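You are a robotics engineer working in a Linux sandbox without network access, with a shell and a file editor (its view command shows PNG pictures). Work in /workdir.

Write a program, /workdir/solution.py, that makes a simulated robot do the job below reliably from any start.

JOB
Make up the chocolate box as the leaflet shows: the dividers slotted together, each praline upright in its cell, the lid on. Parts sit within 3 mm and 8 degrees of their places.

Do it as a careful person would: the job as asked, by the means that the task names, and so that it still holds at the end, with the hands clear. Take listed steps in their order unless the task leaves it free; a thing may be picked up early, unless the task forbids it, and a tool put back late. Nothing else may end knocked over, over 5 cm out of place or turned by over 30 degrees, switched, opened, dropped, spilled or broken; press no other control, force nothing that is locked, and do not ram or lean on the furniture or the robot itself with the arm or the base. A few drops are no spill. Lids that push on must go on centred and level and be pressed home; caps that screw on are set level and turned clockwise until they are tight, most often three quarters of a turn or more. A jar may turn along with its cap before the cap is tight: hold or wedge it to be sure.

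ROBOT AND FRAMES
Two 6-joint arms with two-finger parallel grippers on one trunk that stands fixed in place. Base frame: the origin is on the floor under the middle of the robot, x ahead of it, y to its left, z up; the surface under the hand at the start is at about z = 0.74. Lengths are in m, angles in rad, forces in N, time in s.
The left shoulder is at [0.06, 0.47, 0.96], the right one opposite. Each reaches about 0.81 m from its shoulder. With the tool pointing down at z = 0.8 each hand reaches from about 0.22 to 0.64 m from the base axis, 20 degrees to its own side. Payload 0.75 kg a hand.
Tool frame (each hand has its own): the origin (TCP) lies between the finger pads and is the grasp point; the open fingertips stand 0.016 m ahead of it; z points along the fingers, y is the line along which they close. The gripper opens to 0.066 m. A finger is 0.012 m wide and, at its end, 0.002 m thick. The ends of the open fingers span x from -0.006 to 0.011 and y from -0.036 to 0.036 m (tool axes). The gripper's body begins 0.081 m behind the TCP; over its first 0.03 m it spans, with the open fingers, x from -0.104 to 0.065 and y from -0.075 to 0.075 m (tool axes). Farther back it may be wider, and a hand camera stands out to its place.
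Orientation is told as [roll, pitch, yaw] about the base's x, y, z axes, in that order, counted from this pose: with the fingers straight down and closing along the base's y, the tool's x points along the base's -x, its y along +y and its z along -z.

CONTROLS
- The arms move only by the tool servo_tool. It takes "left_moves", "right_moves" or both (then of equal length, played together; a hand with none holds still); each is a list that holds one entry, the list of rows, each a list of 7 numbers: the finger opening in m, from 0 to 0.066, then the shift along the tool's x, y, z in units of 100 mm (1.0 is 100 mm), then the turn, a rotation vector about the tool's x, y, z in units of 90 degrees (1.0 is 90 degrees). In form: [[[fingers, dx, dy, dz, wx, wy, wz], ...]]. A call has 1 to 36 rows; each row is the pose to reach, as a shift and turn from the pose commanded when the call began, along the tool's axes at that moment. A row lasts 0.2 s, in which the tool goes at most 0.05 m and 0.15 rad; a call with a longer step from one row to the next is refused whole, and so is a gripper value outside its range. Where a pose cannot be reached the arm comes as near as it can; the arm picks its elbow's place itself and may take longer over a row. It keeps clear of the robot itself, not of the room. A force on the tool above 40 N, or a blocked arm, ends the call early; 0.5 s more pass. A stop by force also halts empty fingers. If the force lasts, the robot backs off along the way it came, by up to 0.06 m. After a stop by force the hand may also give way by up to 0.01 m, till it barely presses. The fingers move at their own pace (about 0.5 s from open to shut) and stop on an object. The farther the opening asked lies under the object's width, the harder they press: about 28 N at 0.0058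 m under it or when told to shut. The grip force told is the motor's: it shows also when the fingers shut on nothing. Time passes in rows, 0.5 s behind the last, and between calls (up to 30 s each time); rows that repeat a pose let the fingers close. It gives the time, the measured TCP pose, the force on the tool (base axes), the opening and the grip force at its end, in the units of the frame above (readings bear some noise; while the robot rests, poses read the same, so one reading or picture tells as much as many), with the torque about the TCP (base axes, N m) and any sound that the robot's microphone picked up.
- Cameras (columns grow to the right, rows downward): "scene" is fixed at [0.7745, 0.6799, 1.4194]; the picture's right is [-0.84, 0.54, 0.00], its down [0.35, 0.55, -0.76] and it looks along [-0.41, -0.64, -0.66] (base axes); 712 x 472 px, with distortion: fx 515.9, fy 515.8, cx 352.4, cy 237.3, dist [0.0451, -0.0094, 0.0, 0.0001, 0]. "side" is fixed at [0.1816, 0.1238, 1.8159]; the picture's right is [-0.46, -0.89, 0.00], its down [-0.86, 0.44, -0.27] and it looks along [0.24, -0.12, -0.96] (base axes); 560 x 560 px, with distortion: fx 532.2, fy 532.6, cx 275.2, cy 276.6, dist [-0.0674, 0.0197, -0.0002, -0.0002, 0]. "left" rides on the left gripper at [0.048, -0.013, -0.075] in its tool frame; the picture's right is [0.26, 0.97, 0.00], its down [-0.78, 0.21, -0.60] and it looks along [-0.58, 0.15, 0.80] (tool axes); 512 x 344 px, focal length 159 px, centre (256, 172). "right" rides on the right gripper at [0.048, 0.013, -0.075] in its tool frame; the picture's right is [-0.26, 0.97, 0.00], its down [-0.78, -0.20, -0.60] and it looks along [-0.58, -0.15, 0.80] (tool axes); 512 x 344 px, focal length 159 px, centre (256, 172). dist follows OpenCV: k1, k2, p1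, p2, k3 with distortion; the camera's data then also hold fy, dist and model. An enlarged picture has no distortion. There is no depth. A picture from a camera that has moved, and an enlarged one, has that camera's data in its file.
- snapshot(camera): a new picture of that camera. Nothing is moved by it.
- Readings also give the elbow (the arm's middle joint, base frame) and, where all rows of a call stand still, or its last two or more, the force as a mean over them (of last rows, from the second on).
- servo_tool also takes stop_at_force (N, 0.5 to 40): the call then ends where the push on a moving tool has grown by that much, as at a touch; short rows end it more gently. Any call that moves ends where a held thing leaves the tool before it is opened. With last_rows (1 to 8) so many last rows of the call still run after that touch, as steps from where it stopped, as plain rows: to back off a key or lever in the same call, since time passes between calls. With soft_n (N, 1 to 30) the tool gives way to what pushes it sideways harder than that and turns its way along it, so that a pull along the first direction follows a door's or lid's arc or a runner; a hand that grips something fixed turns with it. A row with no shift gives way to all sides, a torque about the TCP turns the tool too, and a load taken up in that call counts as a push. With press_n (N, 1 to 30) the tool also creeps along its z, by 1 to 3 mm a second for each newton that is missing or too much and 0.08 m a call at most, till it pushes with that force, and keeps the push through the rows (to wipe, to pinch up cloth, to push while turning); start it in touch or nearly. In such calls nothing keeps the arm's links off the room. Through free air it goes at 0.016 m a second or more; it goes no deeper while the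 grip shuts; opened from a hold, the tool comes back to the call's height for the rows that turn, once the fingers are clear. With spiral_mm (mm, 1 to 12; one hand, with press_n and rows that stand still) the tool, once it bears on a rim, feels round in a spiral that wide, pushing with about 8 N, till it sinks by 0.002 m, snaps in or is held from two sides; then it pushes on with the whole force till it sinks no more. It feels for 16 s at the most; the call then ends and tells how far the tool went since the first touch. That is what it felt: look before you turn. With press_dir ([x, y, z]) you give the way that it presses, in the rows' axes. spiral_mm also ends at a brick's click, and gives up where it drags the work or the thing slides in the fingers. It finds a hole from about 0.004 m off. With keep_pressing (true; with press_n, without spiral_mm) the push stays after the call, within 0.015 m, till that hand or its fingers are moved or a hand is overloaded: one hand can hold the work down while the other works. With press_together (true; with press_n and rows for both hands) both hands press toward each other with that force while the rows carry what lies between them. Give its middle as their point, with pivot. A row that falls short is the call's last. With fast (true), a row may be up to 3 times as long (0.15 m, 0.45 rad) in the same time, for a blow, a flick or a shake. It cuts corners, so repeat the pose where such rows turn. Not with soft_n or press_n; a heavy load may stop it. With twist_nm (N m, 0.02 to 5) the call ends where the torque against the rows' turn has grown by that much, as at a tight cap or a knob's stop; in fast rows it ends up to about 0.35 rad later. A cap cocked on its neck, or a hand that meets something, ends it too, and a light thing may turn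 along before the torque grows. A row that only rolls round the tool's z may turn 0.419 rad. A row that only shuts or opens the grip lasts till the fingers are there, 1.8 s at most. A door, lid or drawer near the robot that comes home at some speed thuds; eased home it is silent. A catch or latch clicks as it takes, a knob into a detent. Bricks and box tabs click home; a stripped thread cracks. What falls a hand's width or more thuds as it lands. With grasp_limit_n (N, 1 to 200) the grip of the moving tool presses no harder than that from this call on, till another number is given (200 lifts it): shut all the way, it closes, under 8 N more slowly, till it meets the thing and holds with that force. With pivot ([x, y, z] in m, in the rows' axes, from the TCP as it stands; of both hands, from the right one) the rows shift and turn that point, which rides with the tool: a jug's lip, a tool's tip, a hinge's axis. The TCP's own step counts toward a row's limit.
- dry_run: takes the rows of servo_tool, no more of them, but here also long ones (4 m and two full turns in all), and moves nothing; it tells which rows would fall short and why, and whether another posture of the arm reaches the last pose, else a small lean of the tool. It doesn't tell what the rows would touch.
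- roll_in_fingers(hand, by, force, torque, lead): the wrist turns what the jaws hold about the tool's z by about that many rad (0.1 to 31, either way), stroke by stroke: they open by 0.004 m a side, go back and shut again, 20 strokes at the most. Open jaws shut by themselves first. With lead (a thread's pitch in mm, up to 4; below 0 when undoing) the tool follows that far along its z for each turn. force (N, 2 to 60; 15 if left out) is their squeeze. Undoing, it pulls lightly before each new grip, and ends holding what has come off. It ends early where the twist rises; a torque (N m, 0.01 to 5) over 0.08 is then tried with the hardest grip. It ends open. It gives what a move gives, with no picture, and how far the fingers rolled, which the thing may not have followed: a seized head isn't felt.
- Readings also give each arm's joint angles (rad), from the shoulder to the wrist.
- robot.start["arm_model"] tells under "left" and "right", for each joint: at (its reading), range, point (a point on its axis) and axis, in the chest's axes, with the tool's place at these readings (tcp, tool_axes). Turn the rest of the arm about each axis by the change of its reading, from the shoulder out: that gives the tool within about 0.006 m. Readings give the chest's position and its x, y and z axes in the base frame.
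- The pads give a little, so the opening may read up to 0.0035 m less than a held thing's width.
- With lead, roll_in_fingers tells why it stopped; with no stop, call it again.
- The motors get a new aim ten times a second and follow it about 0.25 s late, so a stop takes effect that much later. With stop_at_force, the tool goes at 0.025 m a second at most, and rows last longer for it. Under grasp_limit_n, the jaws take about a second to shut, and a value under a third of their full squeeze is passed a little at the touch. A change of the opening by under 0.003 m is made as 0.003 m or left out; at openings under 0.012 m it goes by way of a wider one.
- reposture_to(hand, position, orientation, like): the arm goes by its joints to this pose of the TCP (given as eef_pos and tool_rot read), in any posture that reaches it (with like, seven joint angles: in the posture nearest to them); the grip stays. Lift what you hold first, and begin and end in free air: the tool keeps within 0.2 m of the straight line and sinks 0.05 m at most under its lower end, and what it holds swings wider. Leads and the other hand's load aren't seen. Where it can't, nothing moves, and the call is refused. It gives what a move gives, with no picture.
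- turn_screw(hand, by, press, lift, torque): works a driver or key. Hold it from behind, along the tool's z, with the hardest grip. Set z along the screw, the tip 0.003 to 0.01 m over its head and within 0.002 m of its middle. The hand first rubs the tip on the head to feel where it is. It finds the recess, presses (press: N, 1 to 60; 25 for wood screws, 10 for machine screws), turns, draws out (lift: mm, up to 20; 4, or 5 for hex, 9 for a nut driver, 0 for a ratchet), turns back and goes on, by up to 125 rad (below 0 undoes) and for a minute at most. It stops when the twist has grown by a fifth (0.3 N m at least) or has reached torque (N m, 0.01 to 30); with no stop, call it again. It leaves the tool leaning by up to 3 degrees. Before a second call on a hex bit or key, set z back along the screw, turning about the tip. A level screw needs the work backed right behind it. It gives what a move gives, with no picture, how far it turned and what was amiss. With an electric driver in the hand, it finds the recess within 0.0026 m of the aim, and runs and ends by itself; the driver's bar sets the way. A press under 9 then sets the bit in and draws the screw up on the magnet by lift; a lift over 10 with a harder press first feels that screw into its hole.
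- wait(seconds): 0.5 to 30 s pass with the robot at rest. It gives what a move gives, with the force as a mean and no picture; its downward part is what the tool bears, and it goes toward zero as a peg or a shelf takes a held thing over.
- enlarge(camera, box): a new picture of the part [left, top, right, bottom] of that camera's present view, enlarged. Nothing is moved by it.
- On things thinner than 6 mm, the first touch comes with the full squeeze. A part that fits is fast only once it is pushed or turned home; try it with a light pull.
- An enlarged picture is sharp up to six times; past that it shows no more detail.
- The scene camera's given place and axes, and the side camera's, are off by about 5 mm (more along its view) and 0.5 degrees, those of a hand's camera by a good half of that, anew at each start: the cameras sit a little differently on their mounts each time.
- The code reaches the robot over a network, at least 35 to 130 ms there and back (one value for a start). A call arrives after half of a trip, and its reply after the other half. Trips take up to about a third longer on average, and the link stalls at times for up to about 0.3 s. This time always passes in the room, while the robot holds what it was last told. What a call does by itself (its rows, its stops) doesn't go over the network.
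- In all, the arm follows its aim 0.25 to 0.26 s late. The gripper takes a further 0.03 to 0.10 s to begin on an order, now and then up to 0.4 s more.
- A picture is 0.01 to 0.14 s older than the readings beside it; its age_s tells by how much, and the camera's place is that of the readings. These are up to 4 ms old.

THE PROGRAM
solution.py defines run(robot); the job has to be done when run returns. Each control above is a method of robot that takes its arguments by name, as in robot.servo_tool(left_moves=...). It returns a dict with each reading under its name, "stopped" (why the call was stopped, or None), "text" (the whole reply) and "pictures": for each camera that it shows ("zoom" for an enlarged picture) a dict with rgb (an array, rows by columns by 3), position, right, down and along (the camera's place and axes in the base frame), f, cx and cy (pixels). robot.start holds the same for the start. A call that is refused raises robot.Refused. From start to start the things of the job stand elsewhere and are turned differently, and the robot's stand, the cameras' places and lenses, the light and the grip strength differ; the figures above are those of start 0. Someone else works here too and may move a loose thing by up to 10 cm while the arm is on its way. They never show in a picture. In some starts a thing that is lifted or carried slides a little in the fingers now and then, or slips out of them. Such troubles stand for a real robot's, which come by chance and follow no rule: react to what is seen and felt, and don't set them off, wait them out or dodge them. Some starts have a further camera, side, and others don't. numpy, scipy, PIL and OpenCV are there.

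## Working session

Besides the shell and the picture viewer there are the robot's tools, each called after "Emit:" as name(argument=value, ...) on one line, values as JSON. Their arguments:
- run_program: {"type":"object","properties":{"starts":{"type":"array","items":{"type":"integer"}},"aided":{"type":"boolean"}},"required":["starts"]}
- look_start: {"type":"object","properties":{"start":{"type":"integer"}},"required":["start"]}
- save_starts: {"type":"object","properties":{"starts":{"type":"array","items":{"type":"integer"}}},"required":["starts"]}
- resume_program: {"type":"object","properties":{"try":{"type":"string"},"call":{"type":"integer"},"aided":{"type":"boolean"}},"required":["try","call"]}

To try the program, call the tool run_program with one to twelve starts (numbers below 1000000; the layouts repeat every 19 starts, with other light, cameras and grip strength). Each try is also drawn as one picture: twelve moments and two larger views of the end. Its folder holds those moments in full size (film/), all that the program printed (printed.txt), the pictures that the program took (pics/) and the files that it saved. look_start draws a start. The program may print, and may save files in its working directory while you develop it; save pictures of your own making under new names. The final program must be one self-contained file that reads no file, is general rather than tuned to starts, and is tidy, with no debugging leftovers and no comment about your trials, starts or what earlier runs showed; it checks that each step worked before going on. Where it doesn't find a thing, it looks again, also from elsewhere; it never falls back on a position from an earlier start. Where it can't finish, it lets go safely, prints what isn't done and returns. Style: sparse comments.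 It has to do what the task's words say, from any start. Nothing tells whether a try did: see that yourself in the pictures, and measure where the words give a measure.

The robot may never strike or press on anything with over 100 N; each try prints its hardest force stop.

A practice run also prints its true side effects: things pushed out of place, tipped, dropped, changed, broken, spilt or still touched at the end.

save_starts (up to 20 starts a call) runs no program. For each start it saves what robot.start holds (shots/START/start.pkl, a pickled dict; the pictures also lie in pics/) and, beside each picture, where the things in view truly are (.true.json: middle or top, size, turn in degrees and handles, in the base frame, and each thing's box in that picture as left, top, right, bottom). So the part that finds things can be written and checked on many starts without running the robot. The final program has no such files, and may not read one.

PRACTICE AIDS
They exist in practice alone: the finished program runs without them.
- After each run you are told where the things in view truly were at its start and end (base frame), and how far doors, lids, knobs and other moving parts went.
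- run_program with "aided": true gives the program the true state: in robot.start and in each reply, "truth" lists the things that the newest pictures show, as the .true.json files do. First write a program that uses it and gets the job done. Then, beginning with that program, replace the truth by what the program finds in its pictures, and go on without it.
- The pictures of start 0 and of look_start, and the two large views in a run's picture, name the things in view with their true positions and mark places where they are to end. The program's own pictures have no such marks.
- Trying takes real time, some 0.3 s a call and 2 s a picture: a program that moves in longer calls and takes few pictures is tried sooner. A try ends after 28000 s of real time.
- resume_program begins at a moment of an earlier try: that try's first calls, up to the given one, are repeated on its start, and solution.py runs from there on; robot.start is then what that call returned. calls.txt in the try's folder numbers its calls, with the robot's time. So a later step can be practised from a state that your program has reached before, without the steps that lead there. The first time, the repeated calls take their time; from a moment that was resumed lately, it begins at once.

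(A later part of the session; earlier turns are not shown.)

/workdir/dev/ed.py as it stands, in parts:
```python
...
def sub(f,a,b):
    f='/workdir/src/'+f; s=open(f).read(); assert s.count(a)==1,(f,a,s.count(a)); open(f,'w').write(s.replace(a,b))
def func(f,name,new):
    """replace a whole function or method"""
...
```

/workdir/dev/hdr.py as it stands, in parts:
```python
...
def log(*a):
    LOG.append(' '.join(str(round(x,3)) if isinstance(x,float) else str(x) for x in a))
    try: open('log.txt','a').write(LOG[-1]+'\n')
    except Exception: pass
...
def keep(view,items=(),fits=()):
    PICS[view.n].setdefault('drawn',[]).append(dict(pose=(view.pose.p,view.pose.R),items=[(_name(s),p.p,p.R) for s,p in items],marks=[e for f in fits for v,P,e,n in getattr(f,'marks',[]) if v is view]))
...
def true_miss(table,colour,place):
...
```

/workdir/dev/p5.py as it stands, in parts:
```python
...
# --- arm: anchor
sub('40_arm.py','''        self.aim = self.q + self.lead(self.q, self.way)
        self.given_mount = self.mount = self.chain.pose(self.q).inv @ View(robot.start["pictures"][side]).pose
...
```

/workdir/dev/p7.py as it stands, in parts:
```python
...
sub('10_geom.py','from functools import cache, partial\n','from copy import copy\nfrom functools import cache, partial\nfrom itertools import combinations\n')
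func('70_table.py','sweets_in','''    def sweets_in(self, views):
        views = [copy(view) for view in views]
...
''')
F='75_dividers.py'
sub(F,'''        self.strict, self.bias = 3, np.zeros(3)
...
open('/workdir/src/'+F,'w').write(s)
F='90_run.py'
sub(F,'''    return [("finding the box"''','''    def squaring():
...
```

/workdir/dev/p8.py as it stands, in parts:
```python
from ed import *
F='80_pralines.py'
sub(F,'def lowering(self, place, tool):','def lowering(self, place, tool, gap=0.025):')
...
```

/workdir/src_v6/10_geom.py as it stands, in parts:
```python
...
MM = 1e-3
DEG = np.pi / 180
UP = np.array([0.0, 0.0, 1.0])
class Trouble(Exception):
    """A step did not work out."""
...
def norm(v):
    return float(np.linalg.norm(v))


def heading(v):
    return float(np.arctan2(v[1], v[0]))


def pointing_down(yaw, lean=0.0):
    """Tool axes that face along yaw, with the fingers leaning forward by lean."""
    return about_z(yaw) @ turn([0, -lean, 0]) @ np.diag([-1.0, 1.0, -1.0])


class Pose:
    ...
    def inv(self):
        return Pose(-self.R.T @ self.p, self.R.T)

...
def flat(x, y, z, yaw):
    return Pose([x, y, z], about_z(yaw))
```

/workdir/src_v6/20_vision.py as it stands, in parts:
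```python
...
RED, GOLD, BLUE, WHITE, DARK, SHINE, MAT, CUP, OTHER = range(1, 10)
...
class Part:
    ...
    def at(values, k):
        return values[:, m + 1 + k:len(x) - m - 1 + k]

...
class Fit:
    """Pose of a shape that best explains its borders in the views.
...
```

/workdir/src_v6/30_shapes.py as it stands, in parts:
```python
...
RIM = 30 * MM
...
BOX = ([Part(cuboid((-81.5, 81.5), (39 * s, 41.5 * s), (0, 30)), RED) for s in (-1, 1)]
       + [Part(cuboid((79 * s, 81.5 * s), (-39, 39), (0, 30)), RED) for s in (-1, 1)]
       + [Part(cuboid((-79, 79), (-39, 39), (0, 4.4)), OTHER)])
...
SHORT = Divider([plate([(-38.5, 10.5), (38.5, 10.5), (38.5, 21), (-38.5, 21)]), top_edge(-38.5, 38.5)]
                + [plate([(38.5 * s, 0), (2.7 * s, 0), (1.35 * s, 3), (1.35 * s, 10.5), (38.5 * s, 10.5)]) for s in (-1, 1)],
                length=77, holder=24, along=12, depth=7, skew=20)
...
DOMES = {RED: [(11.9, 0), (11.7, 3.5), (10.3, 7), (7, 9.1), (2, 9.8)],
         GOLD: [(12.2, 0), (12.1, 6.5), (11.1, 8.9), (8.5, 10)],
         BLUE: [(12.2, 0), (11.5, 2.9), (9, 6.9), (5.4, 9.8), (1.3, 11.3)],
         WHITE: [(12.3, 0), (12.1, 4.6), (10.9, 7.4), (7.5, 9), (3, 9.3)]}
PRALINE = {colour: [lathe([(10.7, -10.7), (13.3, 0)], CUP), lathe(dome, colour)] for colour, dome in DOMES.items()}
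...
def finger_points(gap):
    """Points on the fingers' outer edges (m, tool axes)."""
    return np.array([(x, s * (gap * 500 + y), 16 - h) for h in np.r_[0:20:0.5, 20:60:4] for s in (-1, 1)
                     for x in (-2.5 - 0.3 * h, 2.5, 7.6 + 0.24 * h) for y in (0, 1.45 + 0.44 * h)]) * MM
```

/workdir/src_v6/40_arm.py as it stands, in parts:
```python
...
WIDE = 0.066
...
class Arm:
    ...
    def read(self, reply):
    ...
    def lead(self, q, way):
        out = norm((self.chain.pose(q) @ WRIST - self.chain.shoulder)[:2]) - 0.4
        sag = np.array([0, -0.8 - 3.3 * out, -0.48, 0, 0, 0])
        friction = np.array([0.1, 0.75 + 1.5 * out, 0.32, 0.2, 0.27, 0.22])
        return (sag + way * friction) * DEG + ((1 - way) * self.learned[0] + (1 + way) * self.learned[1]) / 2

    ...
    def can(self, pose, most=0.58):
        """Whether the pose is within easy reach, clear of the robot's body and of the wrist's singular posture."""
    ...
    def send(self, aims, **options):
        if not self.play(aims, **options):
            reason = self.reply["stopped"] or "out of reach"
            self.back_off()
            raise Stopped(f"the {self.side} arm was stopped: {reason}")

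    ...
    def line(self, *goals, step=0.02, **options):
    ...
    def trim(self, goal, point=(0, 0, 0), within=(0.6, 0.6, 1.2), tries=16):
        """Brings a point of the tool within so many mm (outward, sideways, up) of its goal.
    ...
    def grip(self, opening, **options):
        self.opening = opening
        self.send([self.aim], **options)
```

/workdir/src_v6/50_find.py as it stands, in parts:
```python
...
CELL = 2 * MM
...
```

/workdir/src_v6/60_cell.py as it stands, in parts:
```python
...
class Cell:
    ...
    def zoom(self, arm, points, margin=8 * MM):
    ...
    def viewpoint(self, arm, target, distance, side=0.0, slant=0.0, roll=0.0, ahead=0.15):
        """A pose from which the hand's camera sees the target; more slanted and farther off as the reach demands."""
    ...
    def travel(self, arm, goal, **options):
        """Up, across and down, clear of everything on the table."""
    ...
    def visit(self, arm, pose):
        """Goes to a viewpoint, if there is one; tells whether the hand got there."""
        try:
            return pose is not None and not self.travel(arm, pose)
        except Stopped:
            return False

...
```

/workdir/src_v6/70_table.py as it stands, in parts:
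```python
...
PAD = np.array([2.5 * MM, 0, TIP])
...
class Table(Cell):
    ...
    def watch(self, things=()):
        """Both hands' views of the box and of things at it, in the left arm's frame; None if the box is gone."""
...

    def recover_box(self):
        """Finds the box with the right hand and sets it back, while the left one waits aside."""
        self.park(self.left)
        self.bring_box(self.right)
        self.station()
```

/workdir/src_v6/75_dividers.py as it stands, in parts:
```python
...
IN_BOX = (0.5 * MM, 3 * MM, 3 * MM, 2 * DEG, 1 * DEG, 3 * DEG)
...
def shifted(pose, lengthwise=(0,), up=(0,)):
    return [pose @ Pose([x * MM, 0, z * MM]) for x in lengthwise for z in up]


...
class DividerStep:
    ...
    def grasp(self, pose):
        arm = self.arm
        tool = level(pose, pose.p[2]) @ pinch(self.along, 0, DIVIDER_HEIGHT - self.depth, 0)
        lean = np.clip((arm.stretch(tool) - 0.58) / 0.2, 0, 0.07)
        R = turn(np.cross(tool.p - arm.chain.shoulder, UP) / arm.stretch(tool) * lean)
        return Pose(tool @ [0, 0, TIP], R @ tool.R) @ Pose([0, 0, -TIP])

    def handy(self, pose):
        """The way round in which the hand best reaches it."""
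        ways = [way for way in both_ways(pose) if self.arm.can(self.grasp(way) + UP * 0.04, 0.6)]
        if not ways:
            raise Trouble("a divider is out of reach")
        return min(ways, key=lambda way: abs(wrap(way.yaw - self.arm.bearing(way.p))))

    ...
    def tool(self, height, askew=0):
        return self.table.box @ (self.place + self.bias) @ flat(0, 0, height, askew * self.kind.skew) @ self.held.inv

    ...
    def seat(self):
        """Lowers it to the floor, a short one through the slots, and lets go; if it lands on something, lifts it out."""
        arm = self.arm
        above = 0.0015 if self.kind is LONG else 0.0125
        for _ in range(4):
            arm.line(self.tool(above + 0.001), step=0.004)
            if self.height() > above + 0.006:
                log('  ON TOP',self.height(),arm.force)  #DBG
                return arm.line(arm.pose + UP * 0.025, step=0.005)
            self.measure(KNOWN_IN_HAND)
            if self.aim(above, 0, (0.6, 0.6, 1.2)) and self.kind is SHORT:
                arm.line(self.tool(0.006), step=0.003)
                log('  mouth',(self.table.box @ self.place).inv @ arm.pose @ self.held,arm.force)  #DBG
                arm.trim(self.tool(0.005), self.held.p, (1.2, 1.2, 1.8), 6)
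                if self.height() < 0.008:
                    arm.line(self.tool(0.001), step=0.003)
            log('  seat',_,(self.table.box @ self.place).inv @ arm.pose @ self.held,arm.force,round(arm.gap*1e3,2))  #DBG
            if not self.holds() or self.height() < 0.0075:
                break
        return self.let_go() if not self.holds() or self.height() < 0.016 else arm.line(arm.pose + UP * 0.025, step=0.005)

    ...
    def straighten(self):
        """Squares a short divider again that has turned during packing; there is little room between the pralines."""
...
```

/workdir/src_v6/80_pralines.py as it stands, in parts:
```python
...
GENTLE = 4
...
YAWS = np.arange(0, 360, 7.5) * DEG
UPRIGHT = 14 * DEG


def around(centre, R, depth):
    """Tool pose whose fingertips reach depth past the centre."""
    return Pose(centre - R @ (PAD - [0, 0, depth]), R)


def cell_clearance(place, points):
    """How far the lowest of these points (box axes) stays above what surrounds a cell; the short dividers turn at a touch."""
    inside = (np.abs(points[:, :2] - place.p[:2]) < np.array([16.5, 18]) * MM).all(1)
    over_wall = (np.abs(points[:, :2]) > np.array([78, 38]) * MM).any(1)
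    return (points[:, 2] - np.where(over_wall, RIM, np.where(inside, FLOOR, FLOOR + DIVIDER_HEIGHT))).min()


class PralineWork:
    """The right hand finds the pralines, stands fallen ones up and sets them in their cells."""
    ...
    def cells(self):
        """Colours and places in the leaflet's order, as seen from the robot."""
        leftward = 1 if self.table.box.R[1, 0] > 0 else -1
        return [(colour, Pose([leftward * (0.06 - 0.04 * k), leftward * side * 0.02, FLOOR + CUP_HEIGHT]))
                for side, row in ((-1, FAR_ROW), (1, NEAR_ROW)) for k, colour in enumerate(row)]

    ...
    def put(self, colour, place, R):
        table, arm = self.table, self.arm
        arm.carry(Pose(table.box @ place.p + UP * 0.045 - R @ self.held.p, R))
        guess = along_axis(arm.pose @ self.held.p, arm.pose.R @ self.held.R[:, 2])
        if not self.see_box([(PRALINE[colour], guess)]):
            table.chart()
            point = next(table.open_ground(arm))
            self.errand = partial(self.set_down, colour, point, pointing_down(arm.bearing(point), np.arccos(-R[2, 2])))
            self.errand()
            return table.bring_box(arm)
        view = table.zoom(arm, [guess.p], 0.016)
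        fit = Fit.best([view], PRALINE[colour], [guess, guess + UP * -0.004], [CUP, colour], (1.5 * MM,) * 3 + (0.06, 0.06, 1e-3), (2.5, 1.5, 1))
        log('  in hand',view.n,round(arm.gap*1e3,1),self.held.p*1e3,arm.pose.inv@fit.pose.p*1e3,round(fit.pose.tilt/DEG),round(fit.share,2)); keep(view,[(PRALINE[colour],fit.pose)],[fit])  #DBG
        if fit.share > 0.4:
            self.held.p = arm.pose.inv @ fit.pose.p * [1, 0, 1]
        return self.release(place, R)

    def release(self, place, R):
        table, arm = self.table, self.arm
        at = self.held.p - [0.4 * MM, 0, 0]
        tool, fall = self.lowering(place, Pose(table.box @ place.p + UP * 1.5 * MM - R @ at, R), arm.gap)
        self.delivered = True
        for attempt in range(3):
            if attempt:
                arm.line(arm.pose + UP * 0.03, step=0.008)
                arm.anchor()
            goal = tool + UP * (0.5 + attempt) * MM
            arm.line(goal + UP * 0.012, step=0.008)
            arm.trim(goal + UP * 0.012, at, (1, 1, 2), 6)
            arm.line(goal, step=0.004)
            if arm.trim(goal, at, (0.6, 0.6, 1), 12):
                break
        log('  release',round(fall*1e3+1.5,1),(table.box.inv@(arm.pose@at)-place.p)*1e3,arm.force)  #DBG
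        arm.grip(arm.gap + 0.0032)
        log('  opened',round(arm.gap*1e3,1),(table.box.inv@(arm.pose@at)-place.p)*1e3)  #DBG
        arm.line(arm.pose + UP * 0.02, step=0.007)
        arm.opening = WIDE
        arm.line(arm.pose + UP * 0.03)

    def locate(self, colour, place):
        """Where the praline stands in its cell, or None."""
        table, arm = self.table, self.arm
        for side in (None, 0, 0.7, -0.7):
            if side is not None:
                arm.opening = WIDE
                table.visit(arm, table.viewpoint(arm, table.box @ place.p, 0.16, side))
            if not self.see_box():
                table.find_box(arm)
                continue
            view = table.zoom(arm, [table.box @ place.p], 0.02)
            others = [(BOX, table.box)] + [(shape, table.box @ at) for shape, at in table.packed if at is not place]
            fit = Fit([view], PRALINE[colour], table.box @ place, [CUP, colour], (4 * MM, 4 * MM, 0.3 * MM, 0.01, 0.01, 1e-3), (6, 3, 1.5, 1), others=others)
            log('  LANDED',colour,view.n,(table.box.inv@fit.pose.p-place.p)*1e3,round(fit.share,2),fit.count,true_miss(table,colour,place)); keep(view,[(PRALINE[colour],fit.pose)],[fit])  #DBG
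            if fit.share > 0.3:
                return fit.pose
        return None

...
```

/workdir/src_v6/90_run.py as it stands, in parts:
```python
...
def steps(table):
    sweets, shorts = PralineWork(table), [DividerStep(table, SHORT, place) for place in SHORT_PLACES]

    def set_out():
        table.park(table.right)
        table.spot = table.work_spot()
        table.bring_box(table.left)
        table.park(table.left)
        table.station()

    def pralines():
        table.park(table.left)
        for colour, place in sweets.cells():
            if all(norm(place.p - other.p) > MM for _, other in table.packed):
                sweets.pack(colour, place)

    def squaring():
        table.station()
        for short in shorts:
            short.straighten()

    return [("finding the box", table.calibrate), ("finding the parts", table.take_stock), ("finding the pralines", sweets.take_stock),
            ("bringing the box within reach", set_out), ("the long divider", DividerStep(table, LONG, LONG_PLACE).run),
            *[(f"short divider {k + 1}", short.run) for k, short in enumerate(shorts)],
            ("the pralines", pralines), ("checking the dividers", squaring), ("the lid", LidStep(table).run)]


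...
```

```bash
cd /workdir/dev; cat > e30.py <<'E'
from ed import *
f='80_pralines.py'
sub(f,"(1.5 * MM,) * 3 + (0.06, 0.06, 1e-3), (2.5, 1.5, 1))","(1.5 * MM,) * 3 + (0.06, 0.06, 1e-3), (5, 2.5, 1.5, 1))")
sub(f,"self.held.p = arm.pose.inv @ fit.pose.p * [1, 0, 1]","self.held.p = arm.pose.inv @ fit.pose.p * [1, 0.5, 1]")
sub(f,"        arm.grip(arm.gap + 0.0032)\n","        arm.relax(arm.gap + 0.0032)\n")
sub(f,"""            view = table.zoom(arm, [table.box @ place.p], 0.02)
            others = [(BOX, table.box)] + [(shape, table.box @ at) for shape, at in table.packed if at is not place]
            fit = Fit([view], PRALINE[colour], table.box @ place, [CUP, colour], (4 * MM, 4 * MM, 0.3 * MM, 0.01, 0.01, 1e-3), (6, 3, 1.5, 1), others=others)
""","""            view = table.zoom(arm, [table.box @ place.p], 0.02)
            fit = self.in_cell([view], colour, place)
""")
sub(f,"    def locate(self, colour, place):",'''    def in_cell(self, views, colour, place):
        box = self.table.box
        others = [(BOX, box)] + [(shape, box @ at) for shape, at in self.table.packed if norm(at.p - place.p) > MM]
        return Fit(views, PRALINE[colour], box @ place, [CUP, colour], IN_CELL, (6, 3, 1.5, 1), others=others)

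    def locate(self, colour, place):''')
sub(f,"UPRIGHT = 14 * DEG\n","UPRIGHT = 14 * DEG\nIN_CELL = (4 * MM, 4 * MM, 0.3 * MM, 0.01, 0.01, 1e-3)\n")
s=open('/workdir/src/'+f).read().rstrip('\n')+'''

    # ------------------------------------------------------------ centring, with the left hand

    def centre(self):
        """Nudges the pralines that stand off the middle of their cells; tells whether there were any."""
        table = self.table
        views = table.overlook(lambda: [table.viewpoint(table.left, table.box.p + UP * RIM, 0.17, side) for side in (0, 0.4, -0.4)])
        fits = [(colour, place, self.in_cell(views, colour, place)) for colour, place in self.cells()]
        misses = [(colour, place, (table.box.inv @ fit.pose.p - place.p) * [1, 1, 0]) for colour, place, fit in fits if fit.share > 0.4]
        for c,p,f in fits: log(' CELL',c,views[0].n,views[1].n,p.p[:2]*1e3,(table.box.inv@f.pose.p-p.p)*1e3,round(f.share,2),f.count,true_miss(table,c,p)); [keep(v,[(PRALINE[c],f.pose)],[f]) for v in views]  #DBG
        return [self.nudge(*each) for each in misses if norm(each[2]) > 2.2 * MM]

    def nudge(self, colour, place, miss):
        """Takes the dome loosely between the fingertips, as low as the cell allows, and closes them over the middle."""
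        table, arm = self.table, self.table.left
        radii, heights = np.array(DOMES[colour]).T * MM
        yaw = round(heading(miss) / (45 * DEG)) * 45 * DEG
        for height in np.arange(4 * MM, heights[-1] - MM, 0.4 * MM):
            gap = 2 * np.interp(height, heights, radii) + 3 * MM
            ways = [around(place.p + UP * height, pointing_down(yaw + side * 90 * DEG), 0) for side in (-1, 1)]
            if min(cell_clearance(place, (tool + shift) @ finger_points(gap)) for tool in ways for shift in (0, 0.7 * miss)) > 0:
                break
        goal = min([table.box @ tool for tool in ways], key=lambda tool: (not arm.can(tool, 0.6), -tool.R[:, 0] @ (arm.chain.shoulder - tool.p)))
        start = goal + table.box.R @ (0.7 * miss)
        arm.opening = gap
        table.travel(arm, start + UP * 0.03)
        for pose in (start + UP * 0.008, start, goal):
            arm.line(pose, step=0.005)
            arm.trim(pose, PAD, (0.6, 0.6, 0.8), 10)
            log('  nudge at',(table.box.inv@(arm.pose@PAD)-place.p)*1e3,(arm.pose@PAD-pose@PAD)*1e3,round(arm.gap*1e3,1),arm.force)  #DBG
        arm.relax(gap - 4.5 * MM, grasp_limit_n=GENTLE)
        log('  NUDGE',colour,place.p[:2]*1e3,miss*1e3,round(yaw/DEG),round(height*1e3,1),round(gap*1e3,1),round(arm.gap*1e3,1),arm.reply['left_grip_force'],(table.box.inv@(arm.pose@PAD)-place.p)*1e3)  #DBG
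        arm.relax(gap)
        arm.line(arm.pose + UP * 0.012, arm.pose + UP * 0.04, step=0.008)
'''
open('/workdir/src/'+f,'w').write(s+'\n')
f='40_arm.py'
s=open('/workdir/src/'+f).read().rstrip('\n')+'''

    def relax(self, opening, **options):
        """Moves the fingers with the joints aimed at the middle of their friction, where they creep least."""
        self.opening, self.way = opening, np.zeros(6)
        self.send([self.q + self.lead(self.q, self.way)], **options)
'''
open('/workdir/src/'+f,'w').write(s+'\n')
f='70_table.py'
sub(f,"    def recover_box(self):",'''    def overlook(self, poses, things=()):
        """Watches the box and things in it (box axes), with the left hand at the first of poses() that it reaches."""
        for _ in range(3):
            self.left.opening = WIDE
            if any(pose and self.left.can(pose, 0.6) and self.visit(self.left, pose) for pose in poses()):
                views = self.watch([(shape, self.box @ place) for shape, place in things])
                if views:
                    return views
                self.recover_box()
        raise Trouble("the box is not seen")

    def recover_box(self):''')
f='75_dividers.py'
func(f,'inspect','''
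    def outlooks(self):
        box = self.table.box
        above, aside = self.grasp(self.handy(box @ self.place)) + UP * 0.046, box.R[:, 0] * 0.055 * (self.kind is SHORT)
        return sorted([above + aside, above + -aside], key=self.arm.stretch) + [above]

    def inspect(self):
        """Where the divider stands, from its place."""
        views = self.table.overlook(self.outlooks, [(self.kind, self.place)])
        place = self.table.box @ self.place
        turned = [place @ flat(0, 0, 0, angle * DEG) for angle in (-13, -6, 6, 13) if self.kind is SHORT]
        fit = self.fit(views, shifted(place, up=(0, 5, 10)) + turned, IN_BOX)
        return place.inv @ fit.pose if fit.share > 0.5 else None
''')
f='90_run.py'
sub(f,"""        for short in shorts:
            short.straighten()
""","""        for _ in range(4):
            for short in shorts:
                short.straighten()
            if not sweets.centre():
                break
""")
sub(f,'"checking the dividers"','"checking the filling"')
E
PYTHONPATH=. python3 e30.py
cat > x12.py <<'E'
_rel=PralineWork.release
RNG=None
def _release(self,place,R):
    global RNG
    if RNG is None: RNG=np.random.default_rng(int(abs(self.table.box.p[0])*1e7))
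    a,r=RNG.uniform(0,2*np.pi),RNG.uniform(2.2,4.8)*MM
    e=np.array([np.cos(a),np.sin(a),0])*r
    self.held.p=self.held.p-R.T@(self.table.box.R@e)
    log('  OFFSET',e*1e3)
    return _rel(self,place,R)
PralineWork.release=_release
E
cd ..; python3 build.py dev dev/x12.py; python3 -c "import solution"
```

```text
2212 lines
```

Emit:
run_program(starts=[100,101,102,103,104,105,106,107], aided=true)

```text
start 100: the program ran to its end; ended at 1203 s after 977 calls; force stops 0; side effects: none; picture: runs/030_start100/film.png
truly, at the start (base frame, m): chocolate box middle [0.491, 0.096, 0.755], turned -26.0 degrees; long divider middle [0.572, 0.341, 0.756], turned -87.0 degrees; short divider middle [0.497, 0.417, 0.756], turned -87.0 degrees; short divider middle [0.504, 0.297, 0.756], turned -87.0 degrees; short divider middle [0.44, 0.284, 0.756], turned -87.0 degrees; red praline middle [0.36, -0.317, 0.756], turned -16.0 degrees; gold praline middle [0.561, -0.235, 0.756], turned -120.0 degrees; blue praline middle [0.465, -0.129, 0.757], turned 67.0 degrees; white praline middle [0.597, -0.033, 0.75], turned 165.0 degrees; blue praline middle [0.448, -0.336, 0.757], turned 11.0 degrees; white praline middle [0.573, -0.172, 0.756], turned 21.0 degrees; gold praline middle [0.467, -0.278, 0.756], turned -116.0 degrees; red praline middle [0.3, -0.325, 0.756], turned -123.0 degrees; chocolate box lid middle [0.374, 0.418, 0.765], turned -174.0 degrees; chocolate box parts board middle [0.443, -0.208, 0.743], turned -91.0 degrees; chocolate box parts board middle [0.456, 0.355, 0.746], turned -87.0 degrees
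truly, at the end (base frame, m): chocolate box middle [0.311, 0.028, 0.755], turned -90.0 degrees; long divider middle [0.312, 0.027, 0.753], turned -90.0 degrees; short divider middle [0.312, 0.027, 0.753], turned 180.0 degrees; short divider middle [0.312, 0.067, 0.753], turned -180.0 degrees; short divider middle [0.312, -0.013, 0.753], turned -180.0 degrees; red praline middle [0.293, -0.033, 0.753], turned 1.0 degrees; gold praline middle [0.292, 0.006, 0.753], turned -106.0 degrees; blue praline middle [0.291, 0.086, 0.754], turned 127.0 degrees; white praline middle [0.292, 0.049, 0.753], turned 60.0 degrees; blue praline middle [0.332, 0.006, 0.754], turned 41.0 degrees; white praline middle [0.332, -0.034, 0.753], turned 50.0 degrees; gold praline middle [0.332, 0.047, 0.753], turned -102.0 degrees; red praline middle [0.333, 0.088, 0.753], turned -62.0 degrees; chocolate box lid middle [0.311, 0.028, 0.776], turned 90.0 degrees; chocolate box parts board middle [0.454, 0.355, 0.746], turned -87.0 degrees; chocolate box parts board middle [0.443, -0.208, 0.743], turned -91.0 degrees
The chocolate box is made up.

start 101: the program ran to its end; ended at 983 s after 803 calls; force stops 0; side effects: none; picture: runs/030_start101/film.png
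truly, at the start (base frame, m): chocolate box middle [0.502, 0.14, 0.755], turned -114.0 degrees; long divider middle [0.613, 0.37, 0.756], turned -90.0 degrees; short divider middle [0.543, 0.45, 0.756], turned -90.0 degrees; short divider middle [0.543, 0.33, 0.756], turned -90.0 degrees; short divider middle [0.478, 0.32, 0.756], turned -90.0 degrees; red praline middle [0.537, -0.17, 0.756], turned 89.0 degrees; gold praline middle [0.356, -0.039, 0.753], turned -109.0 degrees; blue praline middle [0.339, -0.269, 0.755], turned 108.0 degrees; white praline middle [0.6, -0.213, 0.756], turned -158.0 degrees; blue praline middle [0.362, -0.186, 0.757], turned -68.0 degrees; white praline middle [0.46, -0.158, 0.756], turned -105.0 degrees; gold praline middle [0.659, -0.154, 0.753], turned 170.0 degrees; red praline middle [0.483, -0.337, 0.754], turned -6.0 degrees; chocolate box lid middle [0.399, 0.379, 0.765], turned 91.0 degrees; chocolate box parts board middle [0.498, -0.19, 0.743], turned -90.0 degrees; chocolate box parts board middle [0.498, 0.39, 0.746], turned -90.0 degrees
truly, at the end (base frame, m): chocolate box middle [0.403, 0.07, 0.755], turned -31.0 degrees; long divider middle [0.403, 0.07, 0.753], turned -31.0 degrees; short divider middle [0.404, 0.07, 0.753], turned 59.0 degrees; short divider middle [0.37, 0.09, 0.753], turned 59.0 degrees; short divider middle [0.437, 0.048, 0.753], turned 60.0 degrees; red praline middle [0.361, 0.118, 0.753], turned 132.0 degrees; gold praline middle [0.397, 0.098, 0.753], turned -153.0 degrees; blue praline middle [0.343, 0.083, 0.754], turned -179.0 degrees; white praline middle [0.378, 0.061, 0.753], turned -116.0 degrees; blue praline middle [0.428, 0.076, 0.754], turned -38.0 degrees; white praline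 middle [0.464, 0.054, 0.753], turned -103.0 degrees; gold praline middle [0.409, 0.043, 0.753], turned -135.0 degrees; red praline middle [0.444, 0.023, 0.753], turned -46.0 degrees; chocolate box lid middle [0.403, 0.07, 0.776], turned 149.0 degrees; chocolate box parts board middle [0.498, 0.39, 0.746], turned -90.0 degrees; chocolate box parts board middle [0.498, -0.19, 0.743], turned -90.0 degrees
The chocolate box is made up.

start 102: the program ran to its end; ended at 1214 s after 1078 calls; force stops 0; side effects: none; picture: runs/030_start102/film.png
truly, at the start (base frame, m): chocolate box middle [0.497, 0.159, 0.755], turned -170.0 degrees; long divider middle [0.563, 0.4, 0.756], turned -89.0 degrees; short divider middle [0.492, 0.48, 0.756], turned -89.0 degrees; short divider middle [0.493, 0.36, 0.756], turned -89.0 degrees; short divider middle [0.428, 0.349, 0.756], turned -89.0 degrees; red praline middle [0.461, -0.217, 0.756], turned -42.0 degrees; gold praline middle [0.275, -0.088, 0.752], turned 93.0 degrees; blue praline middle [0.625, -0.021, 0.75], turned -8.0 degrees; white praline middle [0.558, -0.093, 0.756], turned 44.0 degrees; blue praline middle [0.404, -0.15, 0.757], turned -157.0 degrees; white praline middle [0.518, -0.24, 0.756], turned -8.0 degrees; gold praline middle [0.303, -0.133, 0.756], turned -149.0 degrees; red praline middle [0.486, -0.09, 0.756], turned -13.0 degrees; chocolate box lid middle [0.323, 0.502, 0.764], turned 88.0 degrees; chocolate box parts board middle [0.45, -0.163, 0.743], turned -87.0 degrees; chocolate box parts board middle [0.448, 0.419, 0.746], turned -89.0 degrees
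truly, at the end (base frame, m): chocolate box middle [0.369, 0.038, 0.755], turned 150.0 degrees; long divider middle [0.369, 0.038, 0.753], turned -30.0 degrees; short divider middle [0.369, 0.038, 0.753], turned -120.0 degrees; short divider middle [0.404, 0.018, 0.753], turned 59.0 degrees; short divider middle [0.334, 0.058, 0.754], turned 59.0 degrees; red praline middle [0.325, 0.086, 0.753], turned 1.0 degrees; gold praline middle [0.377, 0.011, 0.753], turned -136.0 degrees; blue praline middle [0.308, 0.053, 0.754], turned -25.0 degrees; white praline middle [0.343, 0.03, 0.753], turned 61.0 degrees; blue praline middle [0.394, 0.046, 0.754], turned -139.0 degrees; white praline middle [0.432, 0.025, 0.753], turned 9.0 degrees; gold praline middle [0.362, 0.066, 0.753], turned -165.0 degrees; red praline middle [0.41, -0.008, 0.753], turned -33.0 degrees; chocolate box lid middle [0.369, 0.038, 0.776], turned -30.0 degrees; chocolate box parts board middle [0.446, 0.419, 0.746], turned -89.0 degrees; chocolate box parts board middle [0.436, -0.19, 0.743], turned -92.0 degrees
The chocolate box is made up.

start 103: the program ran to its end; ended at 1119 s after 973 calls; force stops 0; side effects: none; picture: runs/030_start103/film.png
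truly, at the start (base frame, m): chocolate box middle [0.507, 0.097, 0.755], turned -91.0 degrees; long divider middle [0.558, 0.419, 0.756], turned -80.0 degrees; short divider middle [0.475, 0.486, 0.756], turned -80.0 degrees; short divider middle [0.495, 0.368, 0.756], turned -80.0 degrees; short divider middle [0.433, 0.347, 0.756], turned -80.0 degrees; red praline middle [0.596, -0.018, 0.754], turned 32.0 degrees; gold praline middle [0.523, -0.171, 0.756], turned 20.0 degrees; blue praline middle [0.292, -0.057, 0.757], turned 137.0 degrees; white praline middle [0.322, -0.097, 0.756], turned -87.0 degrees; blue praline middle [0.568, -0.212, 0.757], turned 167.0 degrees; white praline middle [0.325, -0.231, 0.756], turned 178.0 degrees; gold praline middle [0.366, -0.046, 0.756], turned -95.0 degrees; red praline middle [0.393, -0.205, 0.756], turned 65.0 degrees; chocolate box lid middle [0.364, 0.331, 0.765], turned 91.0 degrees; chocolate box parts board middle [0.453, -0.169, 0.743], turned -83.0 degrees; chocolate box parts board middle [0.441, 0.42, 0.746], turned -80.0 degrees
truly, at the end (base frame, m): chocolate box middle [0.362, 0.053, 0.755], turned -31.0 degrees; long divider middle [0.362, 0.053, 0.753], turned -30.0 degrees; short divider middle [0.362, 0.053, 0.753], turned 60.0 degrees; short divider middle [0.397, 0.033, 0.754], turned 60.0 degrees; short divider middle [0.328, 0.073, 0.753], turned 59.0 degrees; red praline middle [0.405, 0.006, 0.753], turned 8.0 degrees; gold praline middle [0.369, 0.026, 0.753], turned 45.0 degrees; blue praline middle [0.388, 0.059, 0.754], turned 124.0 degrees; white praline middle [0.335, 0.045, 0.753], turned -85.0 degrees; blue praline middle [0.302, 0.066, 0.754], turned -130.0 degrees; white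 praline middle [0.422, 0.04, 0.753], turned -166.0 degrees; gold praline middle [0.354, 0.083, 0.753], turned -93.0 degrees; red praline middle [0.321, 0.1, 0.753], turned 93.0 degrees; chocolate box lid middle [0.361, 0.053, 0.776], turned 149.0 degrees; chocolate box parts board middle [0.438, 0.42, 0.746], turned -80.0 degrees; chocolate box parts board middle [0.453, -0.169, 0.743], turned -83.0 degrees
The chocolate box is made up.

start 104: the program ran to its end; ended at 1045 s after 971 calls; force stops 0; side effects: none; picture: runs/030_start104/film.png
truly, at the start (base frame, m): chocolate box middle [0.505, 0.096, 0.755], turned 133.0 degrees; long divider middle [0.573, 0.339, 0.756], turned -91.0 degrees; short divider middle [0.504, 0.42, 0.756], turned -91.0 degrees; short divider middle [0.502, 0.301, 0.756], turned -91.0 degrees; short divider middle [0.437, 0.292, 0.756], turned -91.0 degrees; red praline middle [0.464, -0.34, 0.756], turned 32.0 degrees; gold praline middle [0.513, -0.177, 0.756], turned -78.0 degrees; blue praline middle [0.577, -0.276, 0.757], turned -1.0 degrees; white praline middle [0.381, -0.178, 0.756], turned 135.0 degrees; blue praline middle [0.415, -0.28, 0.757], turned -95.0 degrees; white praline middle [0.293, -0.08, 0.756], turned -100.0 degrees; gold praline middle [0.48, -0.126, 0.756], turned 30.0 degrees; red praline middle [0.517, -0.251, 0.756], turned 105.0 degrees; chocolate box lid middle [0.338, 0.328, 0.765], turned -91.0 degrees; chocolate box parts board middle [0.439, -0.205, 0.743], turned -88.0 degrees
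truly, at the end (base frame, m): chocolate box middle [0.32, 0.02, 0.755], turned 86.0 degrees; long divider middle [0.319, 0.02, 0.753], turned -94.0 degrees; short divider middle [0.319, 0.02, 0.753], turned 176.0 degrees; short divider middle [0.322, 0.06, 0.753], turned 177.0 degrees; short divider middle [0.317, -0.02, 0.753], turned 177.0 degrees; red praline middle [0.344, 0.081, 0.753], turned 74.0 degrees; gold praline middle [0.342, 0.04, 0.753], turned -66.0 degrees; blue praline middle [0.304, 0.083, 0.754], turned 87.0 degrees; white praline middle [0.336, -0.041, 0.753], turned 131.0 degrees; blue praline middle [0.338, -0.002, 0.754], turned -87.0 degrees; white praline middle [0.302, 0.041, 0.753], turned -44.0 degrees; gold praline middle [0.299, 0.001, 0.753], turned 26.0 degrees; red praline middle [0.296, -0.037, 0.753], turned 116.0 degrees; chocolate box lid middle [0.319, 0.021, 0.776], turned -94.0 degrees; chocolate box parts board middle [0.456, 0.361, 0.746], turned -91.0 degrees; chocolate box parts board middle [0.439, -0.205, 0.743], turned -88.0 degrees
The chocolate box is made up.

start 105: the program ran to its end; ended at 1160 s after 906 calls; force stops 0; side effects: none; picture: runs/030_start105/film.png
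truly, at the start (base frame, m): chocolate box middle [0.496, 0.033, 0.755], turned 158.0 degrees; long divider middle [0.563, 0.32, 0.756], turned -90.0 degrees; short divider middle [0.493, 0.4, 0.756], turned -90.0 degrees; short divider middle [0.493, 0.28, 0.756], turned -90.0 degrees; short divider middle [0.428, 0.27, 0.756], turned -90.0 degrees; red praline middle [0.357, -0.128, 0.756], turned -83.0 degrees; gold praline middle [0.494, -0.342, 0.756], turned 117.0 degrees; blue praline middle [0.259, -0.131, 0.75], turned 100.0 degrees; white praline middle [0.294, -0.336, 0.756], turned 144.0 degrees; blue praline middle [0.454, -0.073, 0.75], turned 12.0 degrees; white praline middle [0.441, -0.372, 0.756], turned 130.0 degrees; gold praline middle [0.407, -0.294, 0.756], turned 79.0 degrees; red praline middle [0.574, -0.185, 0.756], turned -117.0 degrees; chocolate box lid middle [0.359, 0.414, 0.765], turned 73.0 degrees; chocolate box parts board middle [0.439, -0.243, 0.743], turned -89.0 degrees; chocolate box parts board middle [0.448, 0.34, 0.746], turned -90.0 degrees
truly, at the end (base frame, m): chocolate box middle [0.311, 0.025, 0.755], turned 90.0 degrees; long divider middle [0.311, 0.026, 0.753], turned -91.0 degrees; short divider middle [0.311, 0.025, 0.754], turned 179.0 degrees; short divider middle [0.311, 0.065, 0.754], turned 179.0 degrees; short divider middle [0.311, -0.015, 0.754], turned -180.0 degrees; red praline middle [0.331, 0.086, 0.753], turned -68.0 degrees; gold praline middle [0.292, 0.007, 0.753], turned 149.0 degrees; blue praline middle [0.33, 0.004, 0.754], turned 74.0 degrees; blue praline middle [0.29, 0.086, 0.754], turned -120.0 degrees; red praline middle [0.292, -0.034, 0.753], turned -101.0 degrees; chocolate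 box lid middle [0.311, 0.025, 0.776], turned -90.0 degrees; chocolate box parts board middle [0.443, 0.34, 0.746], turned -90.0 degrees; chocolate box parts board middle [0.439, -0.243, 0.743], turned -89.0 degrees
The chocolate box is made up.

start 106: the program ran to its end; ended at 895 s after 746 calls; force stops 0; side effects: none; picture: runs/030_start106/film.png
truly, at the start (base frame, m): chocolate box middle [0.428, 0.14, 0.755], turned -126.0 degrees; long divider middle [0.516, 0.431, 0.756], turned -79.0 degrees; short divider middle [0.432, 0.496, 0.756], turned -79.0 degrees; short divider middle [0.455, 0.378, 0.756], turned -79.0 degrees; short divider middle [0.393, 0.356, 0.756], turned -79.0 degrees; red praline middle [0.558, 0.012, 0.754], turned -88.0 degrees; gold praline middle [0.312, -0.265, 0.756], turned -143.0 degrees; blue praline middle [0.399, -0.248, 0.757], turned 4.0 degrees; white praline middle [0.31, -0.035, 0.756], turned 141.0 degrees; blue praline middle [0.363, -0.205, 0.757], turned -176.0 degrees; white praline middle [0.473, -0.224, 0.756], turned -6.0 degrees; gold praline middle [0.472, -0.013, 0.756], turned 63.0 degrees; red praline middle [0.274, -0.144, 0.756], turned 13.0 degrees; chocolate box lid middle [0.302, 0.51, 0.765], turned 91.0 degrees; chocolate box parts board middle [0.407, -0.14, 0.743], turned -88.0 degrees; chocolate box parts board middle [0.4, 0.429, 0.746], turned -79.0 degrees
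truly, at the end (base frame, m): chocolate box middle [0.307, 0.076, 0.755], turned 149.0 degrees; long divider middle [0.308, 0.076, 0.753], turned -31.0 degrees; short divider middle [0.307, 0.076, 0.753], turned 59.0 degrees; short divider middle [0.342, 0.055, 0.753], turned 59.0 degrees; short divider middle [0.274, 0.096, 0.753], turned 59.0 degrees; red praline middle [0.349, 0.028, 0.753], turned -91.0 degrees; gold praline middle [0.301, 0.101, 0.753], turned -127.0 degrees; blue praline middle [0.245, 0.089, 0.754], turned 79.0 degrees; white praline middle [0.28, 0.067, 0.753], turned 166.0 degrees; blue praline middle [0.336, 0.081, 0.754], turned -162.0 degrees; white praline middle [0.37, 0.063, 0.753], turned 9.0 degrees; gold praline middle [0.314, 0.048, 0.753], turned 78.0 degrees; red praline middle [0.266, 0.125, 0.753], turned 14.0 degrees; chocolate box lid middle [0.307, 0.077, 0.776], turned -31.0 degrees; chocolate box parts board middle [0.396, 0.428, 0.746], turned -79.0 degrees; chocolate box parts board middle [0.407, -0.141, 0.743], turned -88.0 degrees
The chocolate box is made up.

start 107: the program ran to its end; ended at 1048 s after 923 calls; force stops 0; side effects: none; picture: runs/030_start107/film.png
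truly, at the start (base frame, m): chocolate box middle [0.456, 0.142, 0.755], turned 141.0 degrees; long divider middle [0.567, 0.371, 0.756], turned -90.0 degrees; short divider middle [0.497, 0.452, 0.756], turned -90.0 degrees; short divider middle [0.497, 0.332, 0.756], turned -90.0 degrees; short divider middle [0.431, 0.322, 0.756], turned -90.0 degrees; red praline middle [0.39, -0.164, 0.756], turned 112.0 degrees; gold praline middle [0.607, -0.147, 0.752], turned 84.0 degrees; blue praline middle [0.508, -0.042, 0.757], turned 135.0 degrees; white praline middle [0.409, -0.325, 0.752], turned -66.0 degrees; blue praline middle [0.394, -0.087, 0.757], turned -176.0 degrees; white praline middle [0.548, -0.233, 0.756], turned 88.0 degrees; gold praline middle [0.481, -0.282, 0.756], turned 4.0 degrees; red praline middle [0.531, -0.087, 0.756], turned 53.0 degrees; chocolate box lid middle [0.354, 0.393, 0.765], turned -90.0 degrees; chocolate box parts board middle [0.452, 0.392, 0.746], turned -90.0 degrees; chocolate box parts board middle [0.436, -0.155, 0.743], turned -92.0 degrees
truly, at the end (base frame, m): chocolate box middle [0.363, 0.063, 0.755], turned 151.0 degrees; long divider middle [0.363, 0.063, 0.753], turned -30.0 degrees; short divider middle [0.363, 0.063, 0.753], turned 61.0 degrees; short divider middle [0.328, 0.083, 0.753], turned 60.0 degrees; short divider middle [0.398, 0.043, 0.754], turned 61.0 degrees; red praline middle [0.32, 0.111, 0.753], turned 142.0 degrees; gold praline middle [0.37, 0.034, 0.753], turned -119.0 degrees; blue praline middle [0.301, 0.074, 0.754], turned -178.0 degrees; white praline middle [0.337, 0.056, 0.753], turned 75.0 degrees; blue praline middle [0.389, 0.071, 0.754], turned -161.0 degrees;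 white praline middle [0.423, 0.05, 0.753], turned 105.0 degrees; gold praline middle [0.354, 0.091, 0.753], turned 35.0 degrees; red praline middle [0.406, 0.018, 0.753], turned 39.0 degrees; chocolate box lid middle [0.362, 0.063, 0.776], turned -29.0 degrees; chocolate box parts board middle [0.449, 0.392, 0.746], turned -90.0 degrees; chocolate box parts board middle [0.436, -0.155, 0.743], turned -92.0 degrees
The chocolate box is made up.
```

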